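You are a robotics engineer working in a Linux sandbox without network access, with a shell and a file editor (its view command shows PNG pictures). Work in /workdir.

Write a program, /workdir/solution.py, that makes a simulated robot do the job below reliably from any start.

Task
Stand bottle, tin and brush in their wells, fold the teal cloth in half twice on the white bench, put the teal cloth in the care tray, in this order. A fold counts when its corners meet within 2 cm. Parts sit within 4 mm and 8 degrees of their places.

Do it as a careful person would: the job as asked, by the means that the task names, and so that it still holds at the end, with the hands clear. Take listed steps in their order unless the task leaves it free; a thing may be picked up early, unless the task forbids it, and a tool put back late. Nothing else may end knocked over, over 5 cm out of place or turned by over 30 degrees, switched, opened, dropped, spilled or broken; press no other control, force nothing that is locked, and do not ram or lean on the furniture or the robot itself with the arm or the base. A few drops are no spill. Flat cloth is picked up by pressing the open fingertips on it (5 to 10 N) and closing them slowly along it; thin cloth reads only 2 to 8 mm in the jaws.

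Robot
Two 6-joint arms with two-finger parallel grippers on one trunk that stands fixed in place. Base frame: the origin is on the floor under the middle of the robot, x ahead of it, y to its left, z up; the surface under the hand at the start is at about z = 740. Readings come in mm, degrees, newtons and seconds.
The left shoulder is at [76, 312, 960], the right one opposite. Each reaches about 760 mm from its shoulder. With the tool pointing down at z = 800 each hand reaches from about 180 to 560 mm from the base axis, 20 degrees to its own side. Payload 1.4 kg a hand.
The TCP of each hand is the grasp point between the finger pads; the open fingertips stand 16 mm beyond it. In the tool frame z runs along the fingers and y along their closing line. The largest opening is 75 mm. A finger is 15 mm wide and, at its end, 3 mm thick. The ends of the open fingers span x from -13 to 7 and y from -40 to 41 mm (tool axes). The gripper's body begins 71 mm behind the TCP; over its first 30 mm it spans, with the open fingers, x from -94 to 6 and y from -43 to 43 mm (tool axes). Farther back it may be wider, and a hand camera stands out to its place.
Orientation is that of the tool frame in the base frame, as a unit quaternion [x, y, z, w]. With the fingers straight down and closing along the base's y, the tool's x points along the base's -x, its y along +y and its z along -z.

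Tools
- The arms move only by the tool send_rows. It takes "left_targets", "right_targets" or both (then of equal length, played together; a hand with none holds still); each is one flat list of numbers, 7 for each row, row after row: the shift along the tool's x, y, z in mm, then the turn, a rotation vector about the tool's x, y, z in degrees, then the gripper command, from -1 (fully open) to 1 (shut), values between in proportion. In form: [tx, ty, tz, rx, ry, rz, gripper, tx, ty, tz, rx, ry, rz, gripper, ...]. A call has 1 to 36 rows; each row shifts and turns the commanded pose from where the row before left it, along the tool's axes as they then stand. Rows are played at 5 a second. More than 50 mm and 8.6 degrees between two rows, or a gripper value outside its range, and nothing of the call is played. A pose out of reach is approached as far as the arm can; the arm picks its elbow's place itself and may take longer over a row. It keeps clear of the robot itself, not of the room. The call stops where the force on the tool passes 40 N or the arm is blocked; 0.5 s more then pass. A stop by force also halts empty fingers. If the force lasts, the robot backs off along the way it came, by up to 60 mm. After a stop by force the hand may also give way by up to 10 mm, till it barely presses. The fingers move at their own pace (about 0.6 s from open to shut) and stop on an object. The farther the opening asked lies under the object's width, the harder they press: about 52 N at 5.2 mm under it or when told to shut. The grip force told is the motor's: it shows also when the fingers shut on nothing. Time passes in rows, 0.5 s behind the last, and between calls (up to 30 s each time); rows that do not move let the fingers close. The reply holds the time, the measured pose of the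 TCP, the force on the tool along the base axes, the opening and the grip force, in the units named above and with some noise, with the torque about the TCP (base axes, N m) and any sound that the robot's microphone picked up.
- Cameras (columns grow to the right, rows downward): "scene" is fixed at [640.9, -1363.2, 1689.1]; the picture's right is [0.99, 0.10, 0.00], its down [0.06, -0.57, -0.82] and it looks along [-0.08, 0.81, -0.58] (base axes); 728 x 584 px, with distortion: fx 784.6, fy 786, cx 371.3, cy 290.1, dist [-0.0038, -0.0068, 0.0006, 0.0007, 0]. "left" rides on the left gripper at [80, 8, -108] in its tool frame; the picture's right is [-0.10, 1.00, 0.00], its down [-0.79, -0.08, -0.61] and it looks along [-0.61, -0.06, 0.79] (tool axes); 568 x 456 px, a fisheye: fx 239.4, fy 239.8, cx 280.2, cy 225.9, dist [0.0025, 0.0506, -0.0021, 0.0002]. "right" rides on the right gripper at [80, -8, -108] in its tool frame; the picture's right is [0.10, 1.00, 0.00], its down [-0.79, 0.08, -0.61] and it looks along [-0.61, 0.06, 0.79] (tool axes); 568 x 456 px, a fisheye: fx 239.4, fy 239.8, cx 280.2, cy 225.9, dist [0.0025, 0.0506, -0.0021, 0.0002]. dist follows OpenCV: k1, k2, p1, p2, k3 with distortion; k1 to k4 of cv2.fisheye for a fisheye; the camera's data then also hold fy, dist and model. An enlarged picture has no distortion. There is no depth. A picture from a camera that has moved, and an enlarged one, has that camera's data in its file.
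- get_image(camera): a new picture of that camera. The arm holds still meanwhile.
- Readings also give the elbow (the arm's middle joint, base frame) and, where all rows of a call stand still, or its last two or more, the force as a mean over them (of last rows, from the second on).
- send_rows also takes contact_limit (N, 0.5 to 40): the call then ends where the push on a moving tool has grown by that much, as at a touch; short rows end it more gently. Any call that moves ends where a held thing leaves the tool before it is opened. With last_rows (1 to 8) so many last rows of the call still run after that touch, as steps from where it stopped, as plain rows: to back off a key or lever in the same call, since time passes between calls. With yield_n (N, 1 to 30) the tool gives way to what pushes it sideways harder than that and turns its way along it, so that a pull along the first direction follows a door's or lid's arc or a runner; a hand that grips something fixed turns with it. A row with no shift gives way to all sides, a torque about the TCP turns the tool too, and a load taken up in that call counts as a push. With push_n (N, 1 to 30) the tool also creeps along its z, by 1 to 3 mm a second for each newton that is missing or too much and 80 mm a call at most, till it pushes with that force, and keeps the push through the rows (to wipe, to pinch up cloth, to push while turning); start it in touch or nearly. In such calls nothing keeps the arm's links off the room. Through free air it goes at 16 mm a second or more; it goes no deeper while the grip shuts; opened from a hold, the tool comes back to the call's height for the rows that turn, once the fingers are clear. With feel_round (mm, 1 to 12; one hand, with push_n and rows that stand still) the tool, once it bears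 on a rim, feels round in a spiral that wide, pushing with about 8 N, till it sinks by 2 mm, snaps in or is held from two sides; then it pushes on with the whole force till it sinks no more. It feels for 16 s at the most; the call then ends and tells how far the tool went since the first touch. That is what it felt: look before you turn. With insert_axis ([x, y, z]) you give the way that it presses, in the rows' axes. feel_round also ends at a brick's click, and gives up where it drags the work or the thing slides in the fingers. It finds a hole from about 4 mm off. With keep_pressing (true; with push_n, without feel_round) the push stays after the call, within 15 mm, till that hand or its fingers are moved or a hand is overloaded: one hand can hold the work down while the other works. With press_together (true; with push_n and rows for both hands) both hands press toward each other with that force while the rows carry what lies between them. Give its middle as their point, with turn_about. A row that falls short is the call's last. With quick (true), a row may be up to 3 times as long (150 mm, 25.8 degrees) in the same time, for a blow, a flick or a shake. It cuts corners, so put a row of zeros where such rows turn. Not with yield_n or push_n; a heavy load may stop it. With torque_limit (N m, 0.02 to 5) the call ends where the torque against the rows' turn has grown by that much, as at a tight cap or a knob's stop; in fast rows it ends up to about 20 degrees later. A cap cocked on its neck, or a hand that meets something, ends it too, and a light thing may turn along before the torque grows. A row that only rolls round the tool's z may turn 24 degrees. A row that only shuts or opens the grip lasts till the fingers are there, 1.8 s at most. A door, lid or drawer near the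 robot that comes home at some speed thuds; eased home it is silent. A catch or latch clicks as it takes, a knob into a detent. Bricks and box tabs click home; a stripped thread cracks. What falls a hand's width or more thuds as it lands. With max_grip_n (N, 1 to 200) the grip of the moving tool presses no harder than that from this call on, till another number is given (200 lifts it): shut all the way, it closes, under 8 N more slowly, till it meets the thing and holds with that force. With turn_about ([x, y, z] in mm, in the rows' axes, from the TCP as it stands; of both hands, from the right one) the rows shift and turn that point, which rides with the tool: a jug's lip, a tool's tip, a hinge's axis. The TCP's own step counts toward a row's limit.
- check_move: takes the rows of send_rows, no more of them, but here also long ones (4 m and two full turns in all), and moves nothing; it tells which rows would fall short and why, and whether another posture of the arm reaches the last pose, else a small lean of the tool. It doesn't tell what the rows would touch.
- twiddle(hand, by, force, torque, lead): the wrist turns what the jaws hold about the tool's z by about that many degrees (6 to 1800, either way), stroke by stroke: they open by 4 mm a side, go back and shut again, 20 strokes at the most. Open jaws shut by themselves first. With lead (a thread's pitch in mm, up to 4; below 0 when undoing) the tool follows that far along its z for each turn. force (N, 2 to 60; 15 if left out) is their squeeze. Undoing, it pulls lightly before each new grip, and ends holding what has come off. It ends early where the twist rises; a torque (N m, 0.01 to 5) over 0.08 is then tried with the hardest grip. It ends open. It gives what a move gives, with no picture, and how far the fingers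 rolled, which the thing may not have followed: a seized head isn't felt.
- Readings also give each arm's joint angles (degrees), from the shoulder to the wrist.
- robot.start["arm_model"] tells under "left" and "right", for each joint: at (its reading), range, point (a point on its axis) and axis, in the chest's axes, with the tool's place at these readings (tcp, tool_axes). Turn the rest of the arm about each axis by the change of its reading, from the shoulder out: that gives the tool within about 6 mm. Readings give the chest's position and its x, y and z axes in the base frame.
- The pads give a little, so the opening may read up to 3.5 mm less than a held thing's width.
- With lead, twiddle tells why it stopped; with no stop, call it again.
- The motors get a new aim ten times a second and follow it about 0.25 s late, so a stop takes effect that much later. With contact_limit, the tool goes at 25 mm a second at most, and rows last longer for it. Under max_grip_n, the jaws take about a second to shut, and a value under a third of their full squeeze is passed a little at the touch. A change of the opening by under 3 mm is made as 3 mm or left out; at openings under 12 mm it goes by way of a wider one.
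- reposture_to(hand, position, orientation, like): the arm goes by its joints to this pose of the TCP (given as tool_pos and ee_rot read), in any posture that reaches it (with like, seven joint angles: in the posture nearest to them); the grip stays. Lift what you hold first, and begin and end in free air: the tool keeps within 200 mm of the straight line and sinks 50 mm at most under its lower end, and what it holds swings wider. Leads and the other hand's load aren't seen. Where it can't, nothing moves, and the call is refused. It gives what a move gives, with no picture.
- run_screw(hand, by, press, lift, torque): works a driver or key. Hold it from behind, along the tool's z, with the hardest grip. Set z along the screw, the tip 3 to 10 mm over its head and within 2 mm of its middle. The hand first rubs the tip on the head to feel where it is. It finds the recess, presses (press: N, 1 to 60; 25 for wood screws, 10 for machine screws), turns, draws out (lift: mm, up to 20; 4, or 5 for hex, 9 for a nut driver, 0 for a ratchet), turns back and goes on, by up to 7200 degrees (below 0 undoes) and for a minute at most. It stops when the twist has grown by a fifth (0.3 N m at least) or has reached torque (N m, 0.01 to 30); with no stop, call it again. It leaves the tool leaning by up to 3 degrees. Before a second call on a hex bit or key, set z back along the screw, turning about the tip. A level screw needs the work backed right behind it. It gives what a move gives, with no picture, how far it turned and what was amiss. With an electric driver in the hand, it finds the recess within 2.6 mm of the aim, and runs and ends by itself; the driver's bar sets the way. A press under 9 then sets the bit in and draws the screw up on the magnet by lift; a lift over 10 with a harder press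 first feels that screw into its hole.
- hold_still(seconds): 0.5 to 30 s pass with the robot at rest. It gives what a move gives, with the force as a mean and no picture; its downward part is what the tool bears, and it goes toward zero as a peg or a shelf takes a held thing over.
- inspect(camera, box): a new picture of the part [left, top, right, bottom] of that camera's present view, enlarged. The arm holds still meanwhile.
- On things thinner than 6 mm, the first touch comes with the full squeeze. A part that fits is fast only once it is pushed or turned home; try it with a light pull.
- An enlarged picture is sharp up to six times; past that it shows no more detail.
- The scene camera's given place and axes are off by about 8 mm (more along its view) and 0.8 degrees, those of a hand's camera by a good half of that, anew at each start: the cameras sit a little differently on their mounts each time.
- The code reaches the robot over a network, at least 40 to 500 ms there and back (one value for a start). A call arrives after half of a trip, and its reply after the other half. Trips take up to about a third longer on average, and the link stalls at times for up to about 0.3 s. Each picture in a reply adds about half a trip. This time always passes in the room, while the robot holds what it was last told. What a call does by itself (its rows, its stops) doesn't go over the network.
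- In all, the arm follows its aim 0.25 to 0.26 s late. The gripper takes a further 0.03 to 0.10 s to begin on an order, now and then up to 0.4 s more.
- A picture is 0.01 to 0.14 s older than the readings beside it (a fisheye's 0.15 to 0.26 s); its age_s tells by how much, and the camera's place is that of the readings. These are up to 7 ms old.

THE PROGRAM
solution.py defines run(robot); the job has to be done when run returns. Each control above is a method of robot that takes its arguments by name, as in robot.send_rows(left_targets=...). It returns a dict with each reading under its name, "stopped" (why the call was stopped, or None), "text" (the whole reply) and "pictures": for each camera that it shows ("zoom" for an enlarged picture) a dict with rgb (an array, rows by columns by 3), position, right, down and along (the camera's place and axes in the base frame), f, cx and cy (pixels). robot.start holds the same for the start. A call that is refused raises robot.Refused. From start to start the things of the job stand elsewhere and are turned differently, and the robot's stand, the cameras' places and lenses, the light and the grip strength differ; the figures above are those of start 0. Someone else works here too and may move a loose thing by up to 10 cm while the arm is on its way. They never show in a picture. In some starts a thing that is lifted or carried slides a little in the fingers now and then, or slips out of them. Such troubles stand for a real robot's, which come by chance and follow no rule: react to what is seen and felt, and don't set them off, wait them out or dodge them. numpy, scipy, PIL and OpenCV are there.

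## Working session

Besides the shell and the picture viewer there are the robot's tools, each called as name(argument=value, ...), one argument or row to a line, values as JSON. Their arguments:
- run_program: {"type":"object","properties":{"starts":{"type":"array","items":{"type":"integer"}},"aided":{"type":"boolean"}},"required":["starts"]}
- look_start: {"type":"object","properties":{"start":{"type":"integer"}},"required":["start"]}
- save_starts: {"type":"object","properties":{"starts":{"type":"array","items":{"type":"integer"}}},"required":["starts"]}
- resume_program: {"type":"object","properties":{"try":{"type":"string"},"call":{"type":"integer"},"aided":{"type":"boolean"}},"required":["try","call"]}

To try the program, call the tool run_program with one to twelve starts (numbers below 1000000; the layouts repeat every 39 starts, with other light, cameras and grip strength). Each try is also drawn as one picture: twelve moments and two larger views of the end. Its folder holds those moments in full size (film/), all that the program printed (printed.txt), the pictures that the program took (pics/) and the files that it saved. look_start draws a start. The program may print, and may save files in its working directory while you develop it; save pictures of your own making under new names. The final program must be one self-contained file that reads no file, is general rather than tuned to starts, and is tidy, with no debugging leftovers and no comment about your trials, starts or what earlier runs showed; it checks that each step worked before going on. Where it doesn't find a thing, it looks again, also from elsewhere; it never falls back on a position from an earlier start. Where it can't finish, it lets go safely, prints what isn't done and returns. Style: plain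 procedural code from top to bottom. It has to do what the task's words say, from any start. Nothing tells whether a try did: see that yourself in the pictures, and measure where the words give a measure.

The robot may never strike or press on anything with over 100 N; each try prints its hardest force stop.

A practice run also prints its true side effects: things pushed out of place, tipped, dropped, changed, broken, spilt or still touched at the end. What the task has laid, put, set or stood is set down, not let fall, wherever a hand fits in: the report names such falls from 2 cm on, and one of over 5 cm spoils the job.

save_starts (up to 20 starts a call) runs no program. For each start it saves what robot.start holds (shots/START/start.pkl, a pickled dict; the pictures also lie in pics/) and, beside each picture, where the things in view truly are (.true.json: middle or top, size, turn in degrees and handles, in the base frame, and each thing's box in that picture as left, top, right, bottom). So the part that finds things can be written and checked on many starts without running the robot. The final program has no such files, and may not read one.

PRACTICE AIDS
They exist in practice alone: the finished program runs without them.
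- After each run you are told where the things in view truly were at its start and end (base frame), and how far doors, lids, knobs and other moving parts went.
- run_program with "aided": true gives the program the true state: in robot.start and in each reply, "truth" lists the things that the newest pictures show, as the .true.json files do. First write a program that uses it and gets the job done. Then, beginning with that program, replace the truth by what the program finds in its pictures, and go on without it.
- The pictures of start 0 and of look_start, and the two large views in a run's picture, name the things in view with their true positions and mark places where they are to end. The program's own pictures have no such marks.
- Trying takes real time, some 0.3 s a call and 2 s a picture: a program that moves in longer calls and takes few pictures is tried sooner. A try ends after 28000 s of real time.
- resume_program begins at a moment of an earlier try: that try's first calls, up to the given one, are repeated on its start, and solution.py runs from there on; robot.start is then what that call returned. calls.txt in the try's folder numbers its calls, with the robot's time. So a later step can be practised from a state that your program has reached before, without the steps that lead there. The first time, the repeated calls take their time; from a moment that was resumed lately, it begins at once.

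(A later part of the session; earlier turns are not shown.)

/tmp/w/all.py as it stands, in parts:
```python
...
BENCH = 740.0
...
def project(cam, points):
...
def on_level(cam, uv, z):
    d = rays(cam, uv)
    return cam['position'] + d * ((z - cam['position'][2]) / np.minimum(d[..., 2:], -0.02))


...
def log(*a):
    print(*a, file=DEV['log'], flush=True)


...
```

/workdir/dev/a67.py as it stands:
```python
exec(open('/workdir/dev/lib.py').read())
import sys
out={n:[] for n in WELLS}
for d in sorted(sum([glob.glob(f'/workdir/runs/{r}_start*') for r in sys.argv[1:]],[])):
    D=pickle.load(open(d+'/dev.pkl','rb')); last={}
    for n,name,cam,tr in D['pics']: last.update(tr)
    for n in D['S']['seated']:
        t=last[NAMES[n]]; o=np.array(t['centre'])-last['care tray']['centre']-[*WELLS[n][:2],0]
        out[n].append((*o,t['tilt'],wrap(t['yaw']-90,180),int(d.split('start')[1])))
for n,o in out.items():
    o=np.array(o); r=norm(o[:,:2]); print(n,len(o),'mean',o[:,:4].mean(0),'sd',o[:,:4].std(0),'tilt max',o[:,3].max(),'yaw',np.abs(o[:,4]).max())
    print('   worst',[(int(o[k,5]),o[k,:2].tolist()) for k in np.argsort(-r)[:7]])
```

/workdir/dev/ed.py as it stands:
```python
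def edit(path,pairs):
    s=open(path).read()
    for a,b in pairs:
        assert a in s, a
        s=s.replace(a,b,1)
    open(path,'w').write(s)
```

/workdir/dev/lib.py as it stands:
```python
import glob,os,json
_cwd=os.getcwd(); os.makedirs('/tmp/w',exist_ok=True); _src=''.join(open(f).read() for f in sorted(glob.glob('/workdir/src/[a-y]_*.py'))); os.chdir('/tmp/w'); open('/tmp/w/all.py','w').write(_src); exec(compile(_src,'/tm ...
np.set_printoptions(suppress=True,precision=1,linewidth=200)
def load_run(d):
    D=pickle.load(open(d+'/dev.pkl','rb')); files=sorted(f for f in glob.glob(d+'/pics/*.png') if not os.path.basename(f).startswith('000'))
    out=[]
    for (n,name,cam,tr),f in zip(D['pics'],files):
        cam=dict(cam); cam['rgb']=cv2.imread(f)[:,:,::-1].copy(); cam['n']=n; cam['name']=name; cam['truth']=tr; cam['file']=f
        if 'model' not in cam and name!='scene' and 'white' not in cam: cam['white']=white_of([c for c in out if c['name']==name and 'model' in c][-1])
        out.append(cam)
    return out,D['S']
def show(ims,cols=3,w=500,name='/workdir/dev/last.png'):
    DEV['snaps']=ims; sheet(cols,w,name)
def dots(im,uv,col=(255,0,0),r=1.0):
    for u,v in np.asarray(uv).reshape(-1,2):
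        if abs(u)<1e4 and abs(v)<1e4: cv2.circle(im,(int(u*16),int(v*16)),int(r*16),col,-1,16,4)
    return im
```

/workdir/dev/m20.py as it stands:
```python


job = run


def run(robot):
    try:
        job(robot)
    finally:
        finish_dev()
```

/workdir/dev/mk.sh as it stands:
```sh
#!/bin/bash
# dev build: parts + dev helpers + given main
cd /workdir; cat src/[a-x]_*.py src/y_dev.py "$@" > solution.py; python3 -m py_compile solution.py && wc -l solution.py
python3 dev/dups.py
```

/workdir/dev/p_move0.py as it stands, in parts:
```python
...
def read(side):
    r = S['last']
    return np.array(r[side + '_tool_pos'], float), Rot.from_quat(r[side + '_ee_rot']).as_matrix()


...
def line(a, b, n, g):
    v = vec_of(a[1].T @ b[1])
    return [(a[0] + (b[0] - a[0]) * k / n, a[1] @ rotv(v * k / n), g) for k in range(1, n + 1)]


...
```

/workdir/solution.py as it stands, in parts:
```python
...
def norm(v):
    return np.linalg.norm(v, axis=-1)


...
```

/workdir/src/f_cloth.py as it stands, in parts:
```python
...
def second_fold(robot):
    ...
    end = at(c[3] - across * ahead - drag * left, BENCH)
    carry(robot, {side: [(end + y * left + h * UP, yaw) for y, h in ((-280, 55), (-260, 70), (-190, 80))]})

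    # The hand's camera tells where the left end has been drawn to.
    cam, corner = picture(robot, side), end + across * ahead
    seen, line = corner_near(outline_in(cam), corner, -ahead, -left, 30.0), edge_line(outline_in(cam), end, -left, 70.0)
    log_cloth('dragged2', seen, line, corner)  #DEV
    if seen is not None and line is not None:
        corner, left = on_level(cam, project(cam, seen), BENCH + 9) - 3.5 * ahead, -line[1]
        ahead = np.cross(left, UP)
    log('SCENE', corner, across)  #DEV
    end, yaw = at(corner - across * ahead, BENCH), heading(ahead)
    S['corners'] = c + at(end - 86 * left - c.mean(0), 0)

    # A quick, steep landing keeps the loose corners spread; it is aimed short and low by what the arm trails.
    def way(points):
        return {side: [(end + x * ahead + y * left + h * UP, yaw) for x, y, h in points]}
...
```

View /workdir/dev/m.png

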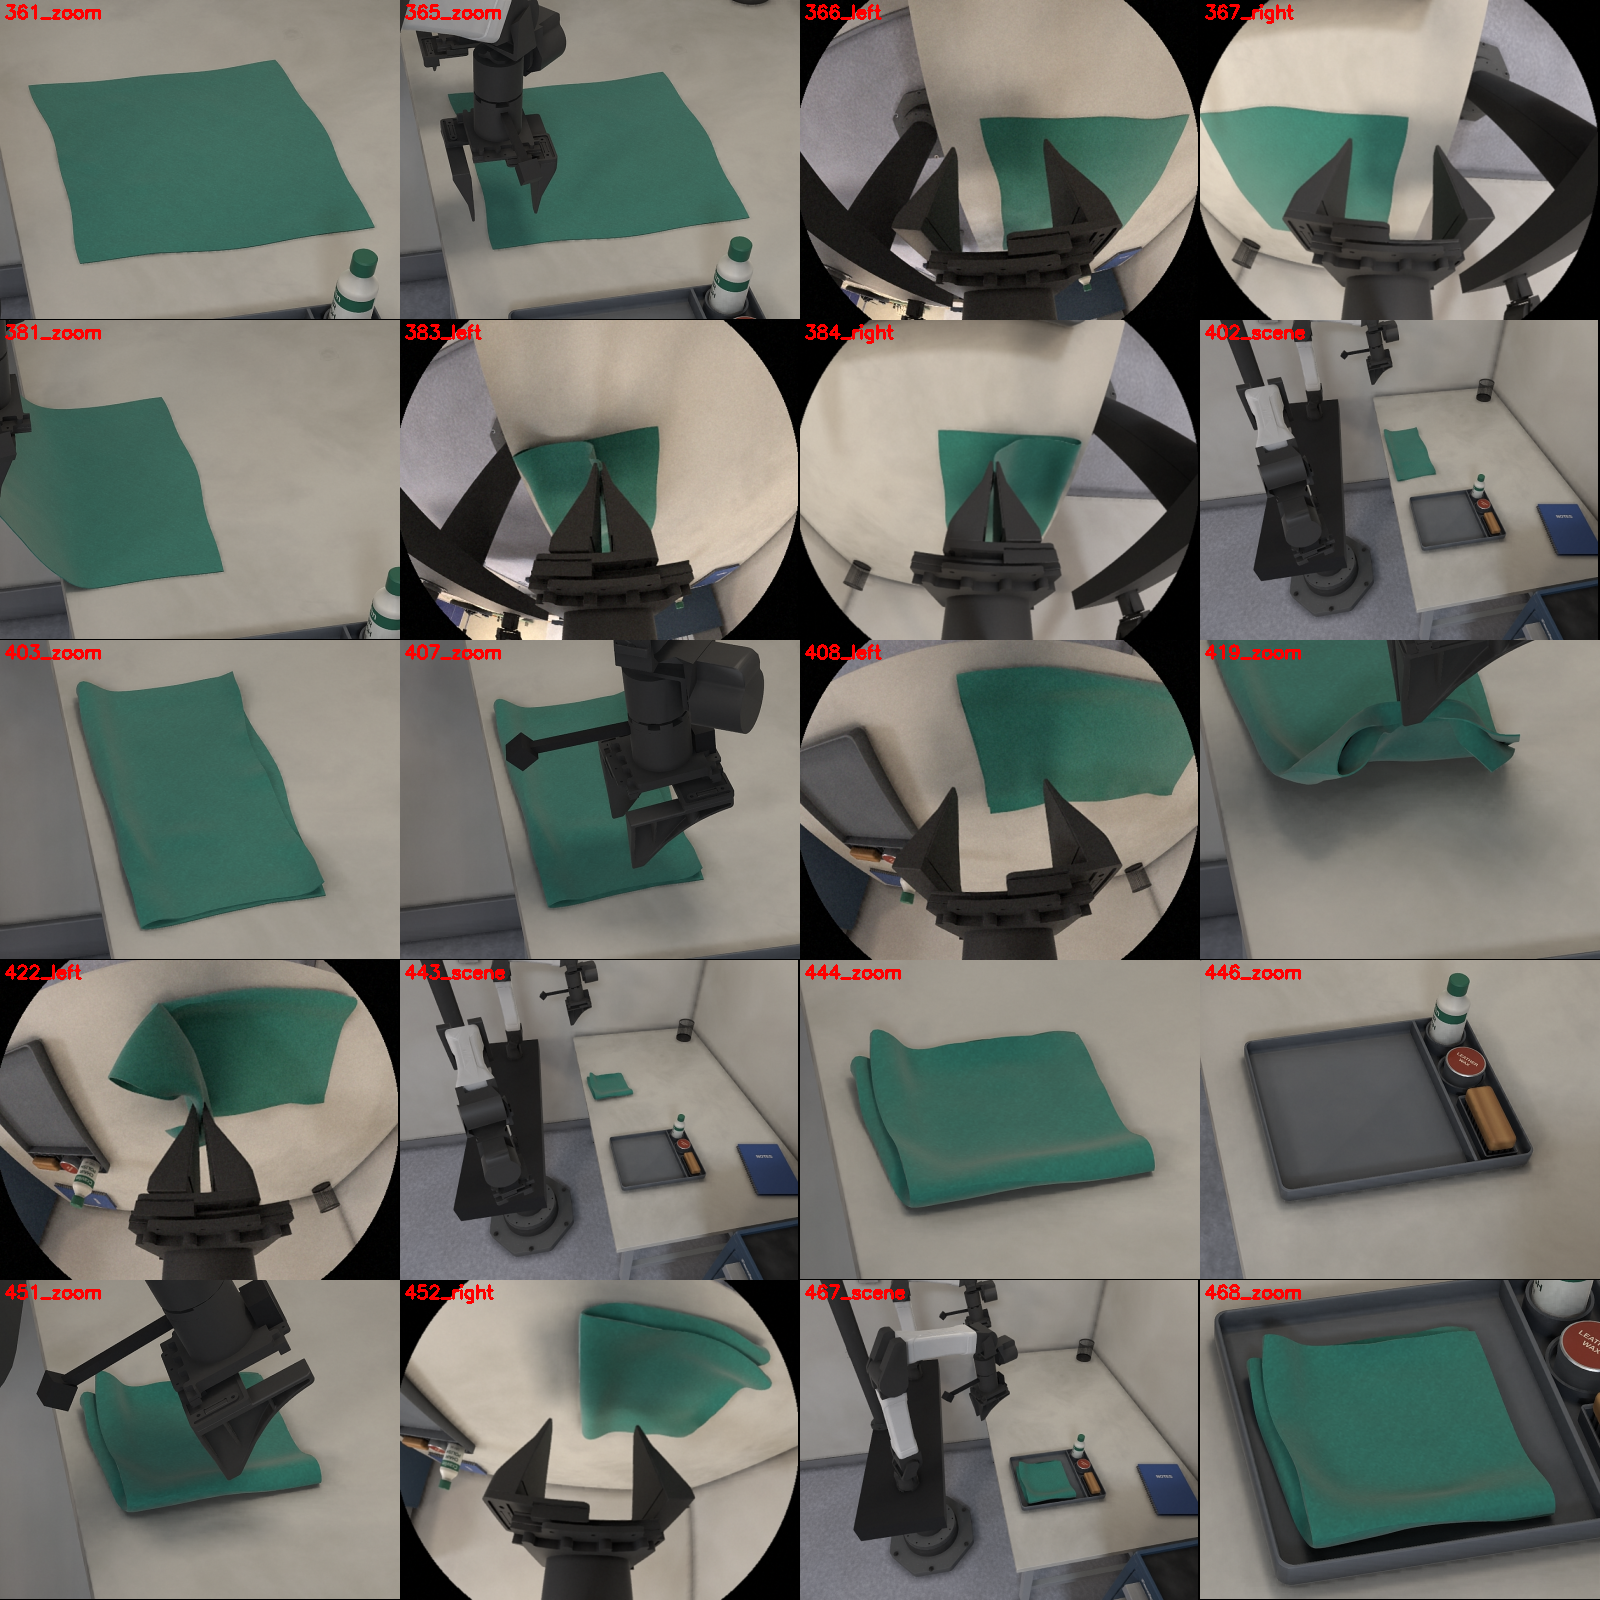

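```bash
cd /workdir && cat > dev/a87.py <<'E'
import sys,glob,re,ast,os,numpy as np
np.set_printoptions(suppress=True,precision=1,linewidth=200)
def rows(r):
    out=[]
    for d in sorted(glob.glob(f'/workdir/runs/{r}_start*')):
        if not os.path.exists(d+'/log.txt'): continue
        L=open(d+'/log.txt').read().replace('np.float64','').split('\n'); st={}; T=None
        for i,l in enumerate(L):
            if l.startswith('tails'): T=[float(x) for x in re.findall(r'[\d.]+',l)]
            if l.startswith(('measured','end')) and i+1<len(L) and 'TRUE' in L[i+1]:
                c=np.array(ast.literal_eval(L[i+1].split('TRUE')[1].split('top')[0].strip()),float)
                D=np.linalg.norm(c[:,None]-c[None],axis=2)
                if D[0,3]>200: continue
                st['F1' if D[0,1]>200 else 'END' if l.startswith('end') else 'F2']=c
        if len(st)==3: out.append((d,st,T))
    return out
def report(R,tag):
    if not R: return
    print('==',tag,len(R),'tails',np.median([r[2] for r in R if r[2]],0) if any(r[2] for r in R) else None)
    for k in ('F1','F2','END'):
        C=np.array([r[1][k] for r in R])
        prs=((0,3),(1,2)) if k=='F1' else ((0,3),(1,2),(2,3),(1,0))
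        mx=np.max([np.linalg.norm(C[:,a]-C[:,b],axis=1) for a,b in (prs if k=='F1' else prs+((0,2),(1,3)))],0)
        print(' ',k,' '.join(f'c{a}-c{b}{np.median(C[:,a]-C[:,b],0)}±{(C[:,a]-C[:,b]).std(0)}' for a,b in prs),'| max',np.sort(mx)[::-1][:5],'mean %.1f'%mx.mean())
if __name__=='__main__':
    for a in sys.argv[1:]:
        report(sum([rows(r) for r in a.split('+')],[]),a)
E
python3 dev/a87.py 056 058 062 063 072 081 082 088 089 093 081+082+088+089+093; grep -n "PAR" src/*.py dev/m*.py | head; ls -t dev/m*.py | head; for r in 056 058 062 063 072 081 082 093; do f=$(ls -d runs/${r}_* | head -1); echo $r $(grep -h "tails = " $f/solution.py | cut -c1-170); done
```

```text
== 056 12 tails [34. 29.]
  F1 c0-c3[ 2.5 -5.  13.5]±[2.6 0.9 2.4] c1-c2[-8.5  4.  14.5]±[2.4 1.  1. ] | max [20.4 19.3 19.  18.5 18.2] mean 17.6
  F2 c0-c3[ 7. -3.  1.]±[1.  1.  0.8] c1-c2[ -4.5   8.5 -12. ]±[5.3 2.  5.6] c2-c3[ 3.5 -7.  14. ]±[9.7 5.5 6.2] c1-c0[-7.   4.5  1. ]±[9.6 4.5 2. ] | max [40.4 28.8 27.3 27.1 23. ] mean 21.3
  END c0-c3[ 7. -2.  1.]±[1.1 0.5 0.3] c1-c2[-2.   6.5 -8.5]±[1.5 1.3 2.8] c2-c3[ 4.  -6.5 11. ]±[8.6 3.9 2.6] c1-c0[-4.5  2.   1. ]±[7.9 3.2 0.6] | max [33.5 19.2 16.6 16.5 15.6] mean 15.9
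== 058 12 tails [34. 29.]
  F1 c0-c3[ 4.  -4.   8.5]±[2.9 1.4 1.1] c1-c2[-5.  5. 11.]±[2.4 1.4 0.6] | max [14.5 13.9 13.7 13.7 13.5] mean 13.1
  F2 c0-c3[ 6.5 -2.5  1. ]±[2.7 1.2 0.6] c1-c2[-4.   8.  -9.5]±[4.4 1.7 5.1] c2-c3[ 4.5 -3.5 11. ]±[3.4 4.1 5.2] c1-c0[-6.5  8.   1. ]±[5.5 3.9 2.1] | max [29.2 20.8 18.8 18.2 18.1] mean 16.2
  END c0-c3[ 6. -2.  1.]±[2.4 0.8 0.6] c1-c2[-2.  6. -7.]±[2.4 1.7 3.1] c2-c3[ 4.5 -5.5  9. ]±[3.3 2.1 2.8] c1-c0[-4.  3.  1.]±[3.  1.8 1.2] | max [17.2 16.4 15.3 14.9 13.9] mean 12.6
== 062 10 tails [34. 29.]
  F1 c0-c3[ 3.5 -4.   9. ]±[2.1 0.9 1. ] c1-c2[-6.  4. 11.]±[1.9 1.5 1.1] | max [15.9 15.2 14.7 14.  13.9] mean 13.7
  F2 c0-c3[ 6.5 -3.   1. ]±[2.1 1.4 2.2] c1-c2[-1.5  7.  -5.5]±[2.4 1.4 2.2] c2-c3[ 2. -1.  7.]±[7.1 2.5 2.1] c1-c0[-7.   8.5  0. ]±[6.8 3.2 2.2] | max [23.4 18.7 18.6 18.6 15.6] mean 14.6
  END c0-c3[ 6. -2.  1.]±[1.6 1.  1.8] c1-c2[-2.  5. -4.]±[1.9 1.3 2. ] c2-c3[ 2. -4.  6.]±[7.7 2.5 1.9] c1-c0[-6.   2.5  1. ]±[7.1 1.8 1.6] | max [22.5 19.6 15.  13.5 11.7] mean 12.4
== 063 11 tails [34. 29.]
  F1 c0-c3[ 6. -5. 10.]±[2.  1.9 1.2] c1-c2[-6.  3. 11.]±[4.  1.5 2.7] | max [20.7 14.7 13.9 13.6 13.2] mean 13.9
  F2 c0-c3[ 9. -3.  1.]±[2.  2.6 0.9] c1-c2[-3.  8. -6.]±[4.5 1.8 4.5] c2-c3[ 4. -1.  8.]±[3.  3.4 3.5] c1-c0[-7. 11.  1.]±[5.  3.6 2. ] | max [23.7 19.1 16.7 15.9 15.8] mean 14.7
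  END c0-c3[ 8. -2.  1.]±[1.8 2.1 0.4] c1-c2[-3.  7. -6.]±[3.1 2.  3. ] c2-c3[ 4. -4.  8.]±[3.2 2.2 1.9] c1-c0[-6.  4.  1.]±[3.8 2.5 1.8] | max [17.7 15.8 13.6 13.5 13.2] mean 11.8
== 072 10 tails [36. 26.]
  F1 c0-c3[ 3. -4. 10.]±[3.3 1.5 2.7] c1-c2[-3.   4.5 11. ]±[2.9 2.1 0.8] | max [17.7 17.2 14.4 13.3 13. ] mean 13.8
  F2 c0-c3[ 6. -2.  1.]±[1.6 0.8 0.5] c1-c2[-1.  6. -7.]±[2.7 2.1 3.4] c2-c3[ 3.  -2.5  8.5]±[2.7 3.5 3.1] c1-c0[-3.   6.5  0.5]±[3.2 4.8 1.7] | max [15.8 14.6 13.1 13.1 12.9] mean 12.2
  END c0-c3[ 6. -1.  1.]±[1.5 0.5 0.6] c1-c2[-0.5  5.  -5. ]±[2.1 1.4 2.7] c2-c3[ 3.5 -6.   7.5]±[2.8 2.8 2.1] c1-c0[-3.   1.5  1. ]±[2.7 3.2 1.3] | max [16.3 13.1 12.9 12.7 11.2] mean 11.1
== 081 12 tails [36. 26.]
  F1 c0-c3[ 5.  -3.5  8.5]±[4.6 1.4 2.9] c1-c2[-3.  4. 11.]±[2.6 1.4 2.6] | max [18.2 13.6 13.3 13.2 13.1] mean 13.1
  F2 c0-c3[ 7. -2.  1.]±[3.  1.3 0.6] c1-c2[ 0.5  8.  -6. ]±[2.9 1.4 2.4] c2-c3[ 2.5 -3.5  8. ]±[4.4 3.1 1.9] c1-c0[-5.  6.  1.]±[4.1 3.4 1. ] | max [16.7 15.9 14.  13.8 12.2] mean 12.6
  END c0-c3[ 7.5 -2.   1. ]±[2.7 0.5 0.3] c1-c2[ 0.5  5.5 -4.5]±[2.4 1.8 2.3] c2-c3[ 2.5 -6.   7. ]±[4.4 2.1 1.5] c1-c0[-4.  3.  1.]±[3.7 1.7 1.2] | max [15.8 13.9 13.3 12.9 11.7] mean 11.3
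== 093 12 tails [36. 26.]
  F1 c0-c3[ 5. -5.  9.]±[2.7 1.1 1.7] c1-c2[-4.  3. 12.]±[1.2 1.2 0.9] | max [15.4 15.4 14.5 13.6 13.3] mean 13.3
  F2 c0-c3[ 8. -3.  1.]±[2.1 1.3 0.3] c1-c2[-1.   7.5 -5.5]±[1.7 1.7 3.1] c2-c3[ 5.5 -5.5  7.5]±[4. 3. 3.] c1-c0[-3.  5.  0.]±[3.1 2.4 0.6] | max [18.  17.4 15.5 15.2 15.1] mean 13.3
  END c0-c3[ 7.5 -2.   1. ]±[2.1 0.9 0. ] c1-c2[-1.   6.5 -5. ]±[1.4 2.2 2.9] c2-c3[ 5.5 -7.5  7.5]±[3.8 1.6 3. ] c1-c0[-2.  1.  1.]±[2.9 1.5 0.6] | max [18.  17.4 16.3 15.6 15. ] mean 13.7
== 081+082+088+089+093 24 tails [36. 26.]
  F1 c0-c3[ 5. -4.  9.]±[3.8 1.4 2.5] c1-c2[-3.5  3.5 11. ]±[2.1 1.3 2. ] | max [18.2 15.4 15.4 14.5 13.6] mean 13.2
  F2 c0-c3[ 7.5 -3.   1. ]±[2.7 1.4 0.4] c1-c2[ 0.  8. -6.]±[2.5 1.5 2.8] c2-c3[ 3. -4.  8.]±[4.8 3.3 2.5] c1-c0[-3.5  6.   1. ]±[3.8 3.1 0.9] | max [18.  17.4 16.7 15.9 15.5] mean 13.0
  END c0-c3[ 7.5 -2.   1. ]±[2.5 0.7 0.2] c1-c2[-0.5  6.  -5. ]±[2.  2.  2.6] c2-c3[ 4. -7.  7.]±[4.8 2.2 2.4] c1-c0[-3.  2.  1.]±[3.7 1.8 1. ] | max [18.  17.4 16.3 15.8 15.6] mean 12.5
src/e_things.py:37:PARTS = {'bottle': [(lathe([(11.8, 96.1), (11.8, 112.7), (10.5, 114.0)]), cap_shade, 200),
src/e_things.py:168:    parts = TIN_FROM_BELOW if name == 'tin' and (cam['position'] - pose[0]) @ pose[1][:, 2] < 38 else PARTS[name]
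dev/m13.py:12:        log('PAR', across)
dev/m14.py:8:    log('PAR', k % 3, DEV['pat'])
dev/m17.py:30:    log('PAR', k % 3, DEV['tail'])
dev/m28.py:11:        log('PAR', DEV['bias'])
dev/m7.py:10:        log('PAR', par)
dev/m42.py
dev/m41.py
dev/mont.py
dev/m40.py
dev/m36.py
dev/m35.py
dev/m34.py
dev/m33.py
dev/m32.py
dev/m31.py
056 tails = {s: tail - np.clip(spread[s] - 3, 0, 20) for s, tail in zip(SIDES, (34.0, 29.0))}
058 tails = {s: tail - np.clip(spread[s] - 3, 0, 20) for s, tail in zip(SIDES, (34.0, 29.0))}
062 tails = {s: tail - np.clip(spread[s] - 3, 0, 20) for s, tail in zip(SIDES, (34.0, 29.0))}
063 tails = {s: tail - np.clip(spread[s] - 3, 0, 20) for s, tail in zip(SIDES, (34.0, 29.0))}
072 tails = {s: tail - np.clip(spread[s] - 3, 0, 20) for s, tail in zip(SIDES, (36.0, 26.0))}
081 tails = {s: tail - np.clip(spread[s] - 3, 0, 20) for s, tail in zip(SIDES, (36.0, 26.0))}
082 tails = {s: tail - np.clip(spread[s] - 3, 0, 20) for s, tail in zip(SIDES, (36.0, 26.0))}
093 tails = {s: tail - np.clip(spread[s] - 3, 0, 20) for s, tail in zip(SIDES, (36.0, 26.0))}
```

```bash
cd /workdir && cat dev/m28.py | head -30; grep -n "3.5 \* ahead" -B4 -A5 src/f_cloth.py; python3 - <<'E'
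import sys; sys.path.insert(0,'dev')
from ed import edit
edit('src/f_cloth.py',[("on_level(cam, project(cam, seen), BENCH + 9) - 3.5 * ahead, -line[1]","on_level(cam, project(cam, seen), BENCH + 9) - 6.5 * ahead + 1.5 * left, -line[1]")])
E
dev/mk.sh dev/m20.py
```

```text
def run(robot):
    import os, re
    n = int(re.search(r'start(\d+)', os.getcwd()).group(1)); k = n // 39
    try:
        begin(robot)
        assert get_bearings(robot)
        log_cloth('surveyed')
        DEV['bias'] = VAR[k % len(VAR)]
        log('PAR', DEV['bias'])
        say('done', fold_and_stow(robot))
        let_go(robot)
    finally:
        finish_dev()
392-    cam, corner = picture(robot, side), end + across * ahead
393-    seen, line = corner_near(outline_in(cam), corner, -ahead, -left, 30.0), edge_line(outline_in(cam), end, -left, 70.0)
394-    log_cloth('dragged2', seen, line, corner)  #DEV
395-    if seen is not None and line is not None:
396:        corner, left = on_level(cam, project(cam, seen), BENCH + 9) - 3.5 * ahead, -line[1]
397-        ahead = np.cross(left, UP)
398-    log('SCENE', corner, across)  #DEV
399-    end, yaw = at(corner - across * ahead, BENCH), heading(ahead)
400-    S['corners'] = c + at(end - 86 * left - c.mean(0), 0)
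401-
2458 solution.py
duplicates: []
```

run_program(
  starts=[3029,3028,3011,3021,3024,3026,3004,3006,3008,3010,3034,3005],
  aided=true,
)

```text
start 3029: the program ran to its end; ended at 551 s after 422 calls; force stops 0; side effects: none; picture: runs/098_start3029/film.png
truly, at the start (base frame, mm): polish bottle middle [686.0, 290.0, 797.0], turned -56.0 degrees; wax tin middle [449.0, 472.0, 756.0], turned -9.0 degrees; upholstery brush middle [568.0, 287.0, 758.0], turned -114.0 degrees; teal cloth middle [582.0, 48.0, 741.0], its own corners [[391.0, 210.0, 741.0], [422.0, -132.0, 741.0], [763.0, -108.0, 741.0], [732.0, 234.0, 741.0]], 100% lying open; white bench top [695.0, 35.0, 740.0], turned -90.0 degrees; care tray top [511.0, -275.0, 744.0], turned -90.0 degrees; care tray middle [545.0, -275.0, 752.0], turned -90.0 degrees
truly, at the end (base frame, mm): polish bottle middle [654.0, -195.0, 801.0], turned -108.0 degrees; wax tin middle [655.0, -252.0, 760.0], turned -53.0 degrees; upholstery brush middle [654.0, -333.0, 762.0], turned -90.0 degrees; teal cloth middle [500.0, -271.0, 749.0], its own corners [[582.0, -187.0, 747.0], [576.0, -184.0, 748.0], [574.0, -193.0, 753.0], [574.0, -188.0, 745.0]], 26% lying open; white bench top [695.0, 35.0, 740.0], turned -90.0 degrees; care tray top [510.0, -276.0, 744.0], turned -90.0 degrees
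The job is done.

start 3028: the program ran to its end; ended at 456 s after 392 calls; force stops 0; side effects: none; picture: runs/098_start3028/film.png
truly, at the start (base frame, mm): polish bottle middle [579.0, 240.0, 797.0], turned -172.0 degrees; wax tin middle [443.0, 270.0, 756.0], turned 71.0 degrees; upholstery brush middle [481.0, 412.0, 758.0], turned -48.0 degrees; teal cloth middle [421.0, -23.0, 741.0], its own corners [[231.0, 140.0, 741.0], [260.0, -202.0, 741.0], [601.0, -180.0, 741.0], [572.0, 162.0, 741.0]], 100% lying open; white bench top [545.0, -15.0, 740.0], turned -90.0 degrees; care tray top [361.0, -325.0, 744.0], turned -90.0 degrees; care tray middle [395.0, -325.0, 752.0], turned -90.0 degrees
truly, at the end (base frame, mm): polish bottle middle [505.0, -244.0, 801.0], turned 121.0 degrees; wax tin middle [505.0, -303.0, 760.0], turned 61.0 degrees; upholstery brush middle [505.0, -383.0, 762.0], turned -90.0 degrees; teal cloth middle [349.0, -327.0, 750.0], its own corners [[428.0, -245.0, 746.0], [432.0, -243.0, 746.0], [435.0, -252.0, 754.0], [420.0, -243.0, 745.0]], 27% lying open; white bench top [545.0, -15.0, 740.0], turned -90.0 degrees; care tray top [361.0, -325.0, 744.0], turned -90.0 degrees; care tray middle [395.0, -325.0, 752.0], turned -90.0 degrees
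The job is done.

start 3011: the program ran to its end; ended at 502 s after 425 calls; force stops 0; side effects: none; picture: runs/098_start3011/film.png
truly, at the start (base frame, mm): polish bottle middle [304.0, 398.0, 797.0], turned 72.0 degrees; wax tin middle [495.0, 343.0, 756.0], turned 25.0 degrees; upholstery brush middle [343.0, 289.0, 758.0], turned -155.0 degrees; teal cloth middle [438.0, 48.0, 741.0], its own corners [[240.0, 200.0, 741.0], [288.0, -140.0, 741.0], [627.0, -98.0, 741.0], [579.0, 242.0, 741.0]], 100% lying open; white bench top [545.0, 35.0, 740.0], turned -90.0 degrees; care tray top [361.0, -275.0, 744.0], turned -90.0 degrees; care tray middle [395.0, -275.0, 752.0], turned -90.0 degrees
truly, at the end (base frame, mm): polish bottle middle [505.0, -195.0, 801.0], turned -21.0 degrees; wax tin middle [505.0, -252.0, 760.0], turned 1.0 degrees; upholstery brush middle [505.0, -333.0, 762.0], turned -90.0 degrees; teal cloth middle [351.0, -286.0, 750.0], its own corners [[436.0, -208.0, 746.0], [434.0, -206.0, 747.0], [432.0, -209.0, 752.0], [430.0, -206.0, 745.0]], 26% lying open; white bench top [545.0, 35.0, 740.0], turned -90.0 degrees; care tray top [361.0, -275.0, 744.0], turned -90.0 degrees; care tray middle [395.0, -275.0, 752.0], turned -90.0 degrees
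The brush has slipped out of the fingers.
The job is done.

start 3021: the program ran to its end; ended at 434 s after 397 calls; force stops 0; side effects: none; picture: runs/098_start3021/film.png
truly, at the start (base frame, mm): polish bottle middle [661.0, 293.0, 797.0], turned 30.0 degrees; wax tin middle [330.0, 227.0, 756.0], turned 126.0 degrees; upholstery brush middle [373.0, 378.0, 758.0], turned -85.0 degrees; teal cloth middle [510.0, 0.0, 741.0], its own corners [[309.0, 149.0, 741.0], [363.0, -191.0, 741.0], [702.0, -143.0, 741.0], [647.0, 196.0, 741.0]], 100% lying open; white bench top [645.0, -15.0, 740.0], turned -90.0 degrees; care tray top [461.0, -325.0, 744.0], turned -90.0 degrees; care tray middle [495.0, -325.0, 752.0], turned -90.0 degrees
truly, at the end (base frame, mm): polish bottle middle [604.0, -244.0, 801.0], turned -47.0 degrees; wax tin middle [605.0, -302.0, 760.0], turned 115.0 degrees; upholstery brush middle [605.0, -385.0, 762.0], turned -91.0 degrees; teal cloth middle [447.0, -338.0, 751.0], its own corners [[532.0, -259.0, 746.0], [523.0, -252.0, 747.0], [524.0, -257.0, 750.0], [526.0, -258.0, 745.0]], 26% lying open; white bench top [645.0, -15.0, 740.0], turned -90.0 degrees; care tray top [461.0, -325.0, 744.0], turned -90.0 degrees; care tray middle [495.0, -325.0, 752.0], turned -90.0 degrees
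The job is done.

start 3024: the program ran to its end; ended at 516 s after 433 calls; force stops 0; side effects: none; picture: runs/098_start3024/film.png
truly, at the start (base frame, mm): polish bottle middle [577.0, 257.0, 797.0], turned 112.0 degrees; wax tin middle [477.0, 225.0, 756.0], turned 60.0 degrees; upholstery brush middle [390.0, 304.0, 758.0], turned 172.0 degrees; teal cloth middle [516.0, -1.0, 741.0], its own corners [[321.0, 155.0, 741.0], [362.0, -186.0, 741.0], [702.0, -151.0, 741.0], [661.0, 190.0, 741.0]], 100% lying open; white bench top [645.0, -15.0, 740.0], turned -90.0 degrees; care tray top [461.0, -325.0, 744.0], turned -90.0 degrees; care tray middle [495.0, -325.0, 752.0], turned -90.0 degrees
truly, at the end (base frame, mm): polish bottle middle [604.0, -244.0, 801.0], turned 34.0 degrees; wax tin middle [604.0, -303.0, 760.0], turned 50.0 degrees; upholstery brush middle [605.0, -382.0, 762.0], turned -90.0 degrees; teal cloth middle [446.0, -330.0, 750.0], its own corners [[536.0, -256.0, 746.0], [523.0, -248.0, 748.0], [523.0, -255.0, 750.0], [532.0, -255.0, 745.0]], 25% lying open; white bench top [645.0, -15.0, 740.0], turned -90.0 degrees; care tray top [461.0, -325.0, 744.0], turned -90.0 degrees; care tray middle [495.0, -325.0, 752.0], turned -90.0 degrees
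The job is done.

start 3026: the program ran to its end; ended at 443 s after 399 calls; force stops 0; side effects: none; picture: runs/098_start3026/film.png
truly, at the start (base frame, mm): polish bottle middle [605.0, 286.0, 797.0], turned -81.0 degrees; wax tin middle [478.0, 248.0, 756.0], turned 78.0 degrees; upholstery brush middle [364.0, 285.0, 758.0], turned -42.0 degrees; teal cloth middle [464.0, -17.0, 741.0], its own corners [[286.0, 159.0, 741.0], [291.0, -184.0, 741.0], [633.0, -186.0, 741.0], [628.0, 157.0, 741.0]], 100% lying open; white bench top [545.0, -15.0, 740.0], turned -90.0 degrees; care tray top [361.0, -325.0, 744.0], turned -90.0 degrees; care tray middle [395.0, -325.0, 752.0], turned -90.0 degrees
truly, at the end (base frame, mm): polish bottle middle [505.0, -243.0, 801.0], turned -151.0 degrees; wax tin middle [505.0, -303.0, 760.0], turned 75.0 degrees; upholstery brush middle [504.0, -383.0, 762.0], turned -90.0 degrees; teal cloth middle [360.0, -327.0, 749.0], its own corners [[449.0, -250.0, 746.0], [440.0, -245.0, 747.0], [439.0, -254.0, 749.0], [441.0, -248.0, 745.0]], 27% lying open; white bench top [545.0, -15.0, 740.0], turned -90.0 degrees; care tray top [361.0, -325.0, 744.0], turned -90.0 degrees; care tray middle [395.0, -325.0, 752.0], turned -90.0 degrees
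The job is done.

start 3004: the program ran to its end; ended at 548 s after 390 calls; force stops 0; side effects: none; picture: runs/098_start3004/film.png
truly, at the start (base frame, mm): polish bottle middle [296.0, 257.0, 797.0], turned -176.0 degrees; wax tin middle [392.0, 289.0, 756.0], turned 0.0 degrees; upholstery brush middle [310.0, 366.0, 758.0], turned -129.0 degrees; teal cloth middle [371.0, -19.0, 741.0], its own corners [[184.0, 148.0, 741.0], [207.0, -195.0, 741.0], [549.0, -179.0, 741.0], [526.0, 164.0, 741.0]], 100% lying open; white bench top [495.0, -15.0, 740.0], turned -90.0 degrees; care tray top [311.0, -325.0, 744.0], turned -90.0 degrees; care tray middle [345.0, -325.0, 752.0], turned -90.0 degrees
truly, at the end (base frame, mm): polish bottle middle [456.0, -243.0, 801.0], turned 111.0 degrees; wax tin middle [457.0, -302.0, 760.0], turned -7.0 degrees; upholstery brush middle [454.0, -382.0, 762.0], turned 90.0 degrees; teal cloth middle [306.0, -335.0, 750.0], its own corners [[389.0, -253.0, 745.0], [384.0, -248.0, 746.0], [386.0, -257.0, 751.0], [378.0, -251.0, 745.0]], 26% lying open; white bench top [495.0, -15.0, 740.0], turned -90.0 degrees; care tray top [311.0, -325.0, 744.0], turned -90.0 degrees; care tray middle [345.0, -325.0, 752.0], turned -90.0 degrees
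The job is done.

start 3006: the program ran to its end; ended at 543 s after 390 calls; force stops 0; side effects: none; picture: runs/098_start3006/film.png
truly, at the start (base frame, mm): polish bottle middle [488.0, 393.0, 797.0], turned 159.0 degrees; wax tin middle [573.0, 392.0, 756.0], turned 14.0 degrees; upholstery brush middle [317.0, 338.0, 758.0], turned 120.0 degrees; teal cloth middle [511.0, 112.0, 741.0], its own corners [[331.0, 287.0, 741.0], [340.0, -57.0, 741.0], [681.0, -55.0, 741.0], [673.0, 288.0, 741.0]], 100% lying open; white bench top [595.0, 85.0, 740.0], turned -90.0 degrees; care tray top [411.0, -225.0, 744.0], turned -90.0 degrees; care tray middle [445.0, -225.0, 752.0], turned -90.0 degrees
truly, at the end (base frame, mm): polish bottle middle [555.0, -143.0, 801.0], turned 86.0 degrees; wax tin middle [555.0, -201.0, 760.0], turned -9.0 degrees; upholstery brush middle [555.0, -284.0, 762.0], turned -90.0 degrees; teal cloth middle [404.0, -233.0, 749.0], its own corners [[487.0, -151.0, 746.0], [483.0, -150.0, 747.0], [481.0, -154.0, 750.0], [480.0, -150.0, 745.0]], 26% lying open; white bench top [595.0, 85.0, 740.0], turned -90.0 degrees; care tray top [411.0, -225.0, 744.0], turned -90.0 degrees; care tray middle [445.0, -225.0, 752.0], turned -90.0 degrees
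The job is done.

start 3008: the program ran to its end; ended at 538 s after 389 calls; force stops 0; side effects: none; picture: runs/098_start3008/film.png
truly, at the start (base frame, mm): polish bottle middle [652.0, 180.0, 797.0], turned -18.0 degrees; wax tin middle [407.0, 175.0, 756.0], turned 32.0 degrees; upholstery brush middle [372.0, 318.0, 758.0], turned -107.0 degrees; teal cloth middle [554.0, -48.0, 741.0], its own corners [[378.0, 130.0, 741.0], [379.0, -213.0, 741.0], [721.0, -219.0, 741.0], [720.0, 124.0, 741.0]], 100% lying open; white bench top [645.0, -65.0, 740.0], turned -90.0 degrees; care tray top [461.0, -375.0, 744.0], turned -90.0 degrees; care tray middle [495.0, -375.0, 752.0], turned -90.0 degrees
truly, at the end (base frame, mm): polish bottle middle [604.0, -294.0, 801.0], turned -82.0 degrees; wax tin middle [606.0, -353.0, 760.0], turned 26.0 degrees; upholstery brush middle [605.0, -435.0, 762.0], turned -90.0 degrees; teal cloth middle [448.0, -379.0, 749.0], its own corners [[531.0, -297.0, 746.0], [525.0, -294.0, 747.0], [527.0, -302.0, 752.0], [524.0, -296.0, 745.0]], 26% lying open; white bench top [645.0, -65.0, 740.0], turned -90.0 degrees; care tray top [461.0, -375.0, 744.0], turned -90.0 degrees; care tray middle [495.0, -375.0, 752.0], turned -90.0 degrees
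The job is done.

start 3010: the program ran to its end; ended at 463 s after 402 calls; force stops 0; side effects: none; picture: runs/098_start3010/film.png
truly, at the start (base frame, mm): polish bottle middle [505.0, 324.0, 797.0], turned -9.0 degrees; wax tin middle [633.0, 413.0, 756.0], turned -57.0 degrees; upholstery brush middle [387.0, 293.0, 758.0], turned -1.0 degrees; teal cloth middle [507.0, 35.0, 741.0], its own corners [[310.0, 190.0, 741.0], [355.0, -151.0, 741.0], [694.0, -114.0, 741.0], [650.0, 227.0, 741.0]], 100% lying open; white bench top [645.0, 35.0, 740.0], turned -90.0 degrees; care tray top [461.0, -275.0, 744.0], turned -90.0 degrees; care tray middle [495.0, -275.0, 752.0], turned -90.0 degrees
truly, at the end (base frame, mm): polish bottle middle [604.0, -194.0, 801.0], turned -76.0 degrees; wax tin middle [606.0, -252.0, 760.0], turned -65.0 degrees; upholstery brush middle [604.0, -336.0, 762.0], turned 90.0 degrees; teal cloth middle [449.0, -278.0, 749.0], its own corners [[532.0, -197.0, 746.0], [529.0, -195.0, 747.0], [531.0, -203.0, 749.0], [526.0, -196.0, 745.0]], 26% lying open; white bench top [645.0, 35.0, 740.0], turned -90.0 degrees; care tray top [461.0, -275.0, 744.0], turned -90.0 degrees; care tray middle [495.0, -275.0, 752.0], turned -90.0 degrees
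The job is done.

start 3034: the program ran to its end; ended at 555 s after 383 calls; force stops 0; side effects: none; picture: runs/098_start3034/film.png
truly, at the start (base frame, mm): polish bottle middle [504.0, 446.0, 797.0], turned -155.0 degrees; wax tin middle [378.0, 519.0, 756.0], turned 102.0 degrees; upholstery brush middle [320.0, 422.0, 758.0], turned -87.0 degrees; teal cloth middle [465.0, 178.0, 741.0], its own corners [[260.0, 322.0, 741.0], [323.0, -16.0, 741.0], [660.0, 40.0, 741.0], [597.0, 378.0, 741.0]], 100% lying open; white bench top [545.0, 135.0, 740.0], turned -90.0 degrees; care tray top [361.0, -175.0, 744.0], turned -90.0 degrees; care tray middle [395.0, -175.0, 752.0], turned -90.0 degrees
truly, at the end (base frame, mm): polish bottle middle [504.0, -93.0, 801.0], turned 132.0 degrees; wax tin middle [505.0, -152.0, 760.0], turned 54.0 degrees; upholstery brush middle [506.0, -234.0, 762.0], turned -90.0 degrees; teal cloth middle [355.0, -176.0, 750.0], its own corners [[440.0, -98.0, 746.0], [435.0, -95.0, 747.0], [438.0, -100.0, 750.0], [435.0, -96.0, 745.0]], 26% lying open; white bench top [545.0, 135.0, 740.0], turned -90.0 degrees; care tray top [361.0, -175.0, 744.0], turned -90.0 degrees; care tray middle [395.0, -175.0, 752.0], turned -90.0 degrees
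The job is done.

start 3005: the program ran to its end; ended at 435 s after 390 calls; force stops 0; side effects: none; picture: runs/098_start3005/film.png
truly, at the start (base frame, mm): polish bottle middle [345.0, 266.0, 797.0], turned 108.0 degrees; wax tin middle [505.0, 275.0, 756.0], turned 173.0 degrees; upholstery brush middle [419.0, 324.0, 758.0], turned 65.0 degrees; teal cloth middle [482.0, 43.0, 741.0], its own corners [[289.0, 202.0, 741.0], [325.0, -139.0, 741.0], [666.0, -110.0, 741.0], [630.0, 232.0, 741.0]], 100% lying open; white bench top [595.0, 35.0, 740.0], turned -90.0 degrees; care tray top [411.0, -275.0, 744.0], turned -90.0 degrees; care tray middle [445.0, -275.0, 752.0], turned -90.0 degrees
truly, at the end (base frame, mm): polish bottle middle [555.0, -194.0, 801.0], turned 39.0 degrees; wax tin middle [555.0, -252.0, 760.0], turned 164.0 degrees; upholstery brush middle [557.0, -334.0, 762.0], turned -90.0 degrees; teal cloth middle [400.0, -276.0, 750.0], its own corners [[482.0, -196.0, 746.0], [475.0, -191.0, 747.0], [477.0, -197.0, 750.0], [479.0, -194.0, 745.0]], 26% lying open; white bench top [595.0, 35.0, 740.0], turned -90.0 degrees; care tray top [411.0, -275.0, 744.0], turned -90.0 degrees; care tray middle [445.0, -275.0, 752.0], turned -90.0 degrees
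The job is done.
```

```bash
cd /workdir && python3 dev/a87.py 098; python3 dev/a23.py 098 | cut -c1-330; python3 dev/a67.py 098
```

```text
== 098 12 tails [36. 26.]
  F1 c0-c3[ 4.5 -4.   9. ]±[2.6 1.7 1.2] c1-c2[-4.5  3.  11. ]±[1.6 1.3 0.8] | max [14.3 14.2 13.6 13.3 13. ] mean 13.0
  F2 c0-c3[ 7. -2.  1.]±[2.4 1.3 0.4] c1-c2[-1.5  8.5 -5. ]±[1.8 1.8 2.1] c2-c3[ 1. -1.  5.]±[6.2 2.  1.8] c1-c0[-5.   9.5  0. ]±[4.4 2.4 0.9] | max [18.5 17.  17.  15.6 14.2] mean 12.8
  END c0-c3[ 6.5 -1.5  1. ]±[2.  0.8 0.4] c1-c2[-1.5  7.5 -3. ]±[1.9 2.1 1.7] c2-c3[ 1.5 -4.5  5. ]±[5.7 2.7 1.5] c1-c0[-5.5  3.   1. ]±[4.  2.1 0.4] | max [19.7 15.4 11.7 11.7 11.4] mean 11.0
start3004 S551/0/0 P(2.5,27.7,2.0),(2.5,12.2,1.8) T36/26 F1 c0-c3[9,-4,8] c1-c2[-3,2,11] S194/0/0 P(6.0,31.4,4.9) L97/4.9 F2 [[11,-2],[7,8],[9,-1]] max 12 R0 p 0 0 S172/0/0 P(3.8,16.3,2.8) END [[11,-2],[6,3],[8,-6]] max 12 INTRAY [-92.6 -97.5] [80.5 82.7] -2
start3005 S595/0/0 P(2.7,11.1,1.9),(3.1,8.3,2.2) T36/26 F1 c0-c3[-1,-4,10] c1-c2[-5,3,11] S397/0/0 P(6.3,21.2,4.8) L92/4.4 F2 [[2,-3],[-7,8],[-4,0]] max 14 R0 p 0 0 S195/0/0 P(3.6,50.6,3.4) END [[3,-2],[-4,3],[-2,-3]] max 9 INTRAY [-102.4  -91.2] [77.9 98.9] -6
start3006 S542/0/0 P(2.6,11.9,1.9),(3.0,7.3,2.1) T36/26 F1 c0-c3[4,-2,9] c1-c2[-2,6,11] S227/0/0 P(4.6,58.2,4.7) L89/4.4 F2 [[7,0],[2,4],[1,-3]] max 8 R0 p 0 0 S166/0/0 P(3.3,58.2,3.4) END [[7,-1],[3,0],[1,-4]] max 8 INTRAY [-93.8 -98.4] [79.2 84. ] -3
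start3008 S607/0/0 P(2.7,13.8,2.0),(2.7,14.5,2.0) T36/26 F1 c0-c3[5,-4,9] c1-c2[-4,3,12] S426/0/0 P(4.6,60.5,4.8) L94/4.8 F2 [[7,-2],[-1,7],[1,-1]] max 12 R0 p 20  S202/0/0 P(4.2,22.2,3.2) END [[7,-1],[1,2],[3,-6]] max 10 INTRAY [-102.4  -94.7] [74.3 91.5] -3
start3010 S550/0/0 P(2.9,8.9,2.0),(2.9,11.1,2.1) T36/26 F1 c0-c3[5,-4,9] c1-c2[-5,3,13] S286/0/0 P(4.3,60.0,4.5) L94/4.5 F2 [[7,-2],[2,5],[4,-4]] max 10 R0 p 5 - S201/0/0 P(4.1,22.8,3.2) END [[6,-1],[3,1],[5,-7]] max 9 INTRAY [-98.2 -95. ] [73.5 98.5] -5
start3011 S563/0/0 P(2.7,13.7,2.0),(2.7,13.1,2.0) T36/26 F1 c0-c3[5,-3,9] c1-c2[-3,5,11] S323/0/0 P(4.4,60.2,4.6) L94/4.4 F2 [[7,-3],[3,3],[0,-3]] max 11 R1418 F2 [[7,-2],[4,3],[3,-1]] max 8 R0 p 0 0 S184/0/0 P(3.6,59.8,3.7) END [[6,-2],[4,0],[2,-3]] max 8 INTRAY [-96.9 -98.8] [ 77.  103.4] -3
start3021 S556/0/0 P(2.6,14.1,1.9),(2.6,12.9,1.9) T36/26 F1 c0-c3[4,-5,9] c1-c2[-4,3,11] S314/0/0 P(4.7,60.2,4.9) L88/4.6 F2 [[5,-2],[-6,9],[-5,3]] max 16 R2 p 10  S197/0/0 P(3.9,22.5,3.0) END [[6,-1],[-3,6],[-2,1]] max 11 INTRAY [-103.5 -101.9] [73.8 89.1] -6
start3024 S558/0/0 P(2.8,10.0,2.0),(3.5,8.8,2.5) T36/26 F1 c0-c3[1,-3,9] c1-c2[-5,4,11] S417/0/0 P(5.9,23.4,4.6) L90/4.2 F2 [[3,-2],[-11,9],[-10,-1]] max 18 R1682 F2 [[3,-2],[-10,9],[-9,0]] max 17 R0 p 10  S180/0/0 P(3.8,54.8,3.8) END [[4,-1],[-9,7],[-9,0]] max 15 INTRAY [-105.1  -98.5] [76.9 99.2] -7
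start3026 S593/0/0 P(2.9,8.0,2.0),(3.1,9.3,2.2) T36/26 F1 c0-c3[6,-5,8] c1-c2[-5,3,12] S268/0/0 P(4.6,56.9,4.7) L90/4.7 F2 [[9,-3],[-3,9],[-3,-2]] max 17 R0 p 0 0 S211/0/0 P(4.3,17.3,3.2) END [[8,-2],[-1,3],[-2,-6]] max 11 INTRAY [-86.7 -94.6] [ 89.1 106.5] -5
start3028 S536/0/0 P(2.8,13.6,2.0),(2.8,9.3,2.0) T36/26 F1 c0-c3[7,-6,9] c1-c2[-5,1,11] S259/0/0 P(4.5,54.3,4.4) L83/4.5 F2 [[9,-4],[12,5],[15,-4]] max 18 R0 p 0 0 S179/0/0 P(3.5,53.6,3.4) END [[8,-2],[12,0],[15,-9]] max 20 INTRAY [-102.   -91.1] [75.2 95.3] -5
start3029 S534/0/0 P(2.5,15.6,1.8),(3.7,6.9,2.6) T36/26 F1 c0-c3[2,1,5] c1-c2[0,4,13] S155/0/0 P(4.6,57.9,4.7) L85/4.5 F2 [[6,1],[3,11],[-1,1]] max 13 R1062 F2 [[6,1],[3,11],[0,2]] max 12 R0 p 15  S196/0/0 P(3.2,43.1,2.9) END [[8,1],[2,4],[0,-5]] max 12 INTRAY [-96.6 -86.9] [ 77.1 100.9] -2
start3034 S465/0/0 P(3.2,8.4,2.2),(2.8,6.7,1.9) T36/26 F1 c0-c3[2,-3,10] c1-c2[-6,5,12] S187/0/0 P(4.4,53.9,4.3) L90/4.3 F2 [[5,-2],[-1,4],[2,-2]] max 9 R1716 F2 [[5,-2],[0,5],[3,-1]] max 9 R0 p 0 0 S195/0/0 P(3.6,36.4,3.1) END [[5,-2],[0,1],[3,-4]] max 7 INTRAY [-94.1 -95.7] [ 80.1 102.8] -6
bottle 12 mean [-0.3 -0.2 49.   0. ] sd [0.6 0.6 0.  0. ] tilt max 0.0 yaw 69.0
   worst [(3011, [0.0, -1.5]), (3004, [1.0, 0.5]), (3010, [-1.0, -0.5]), (3008, [-1.0, -0.5]), (3021, [-1.0, -0.5]), (3024, [-1.0, -0.5]), (3034, [-1.0, 0.5])]
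tin 12 mean [ 0.3 -0.7  8.   0. ] sd [0.7 0.7 0.  0. ] tilt max 0.0 yaw 89.0
   worst [(3004, [2.0, -0.5]), (3008, [1.0, -1.5]), (3024, [-1.0, -1.5]), (3026, [0.0, -1.5]), (3028, [0.0, -1.5]), (3029, [1.0, 0.5]), (3010, [1.0, -0.5])]
brush 12 mean [ 0.  -0.6 10.   0. ] sd [0.8 1.3 0.  0. ] tilt max 0.0 yaw 1.0
   worst [(3010, [-1.0, -3.0]), (3005, [2.0, -1.0]), (3021, [0.0, -2.0]), (3008, [0.0, -2.0]), (3004, [-1.0, 1.0]), (3034, [1.0, -1.0]), (3024, [0.0, 1.0])]
```

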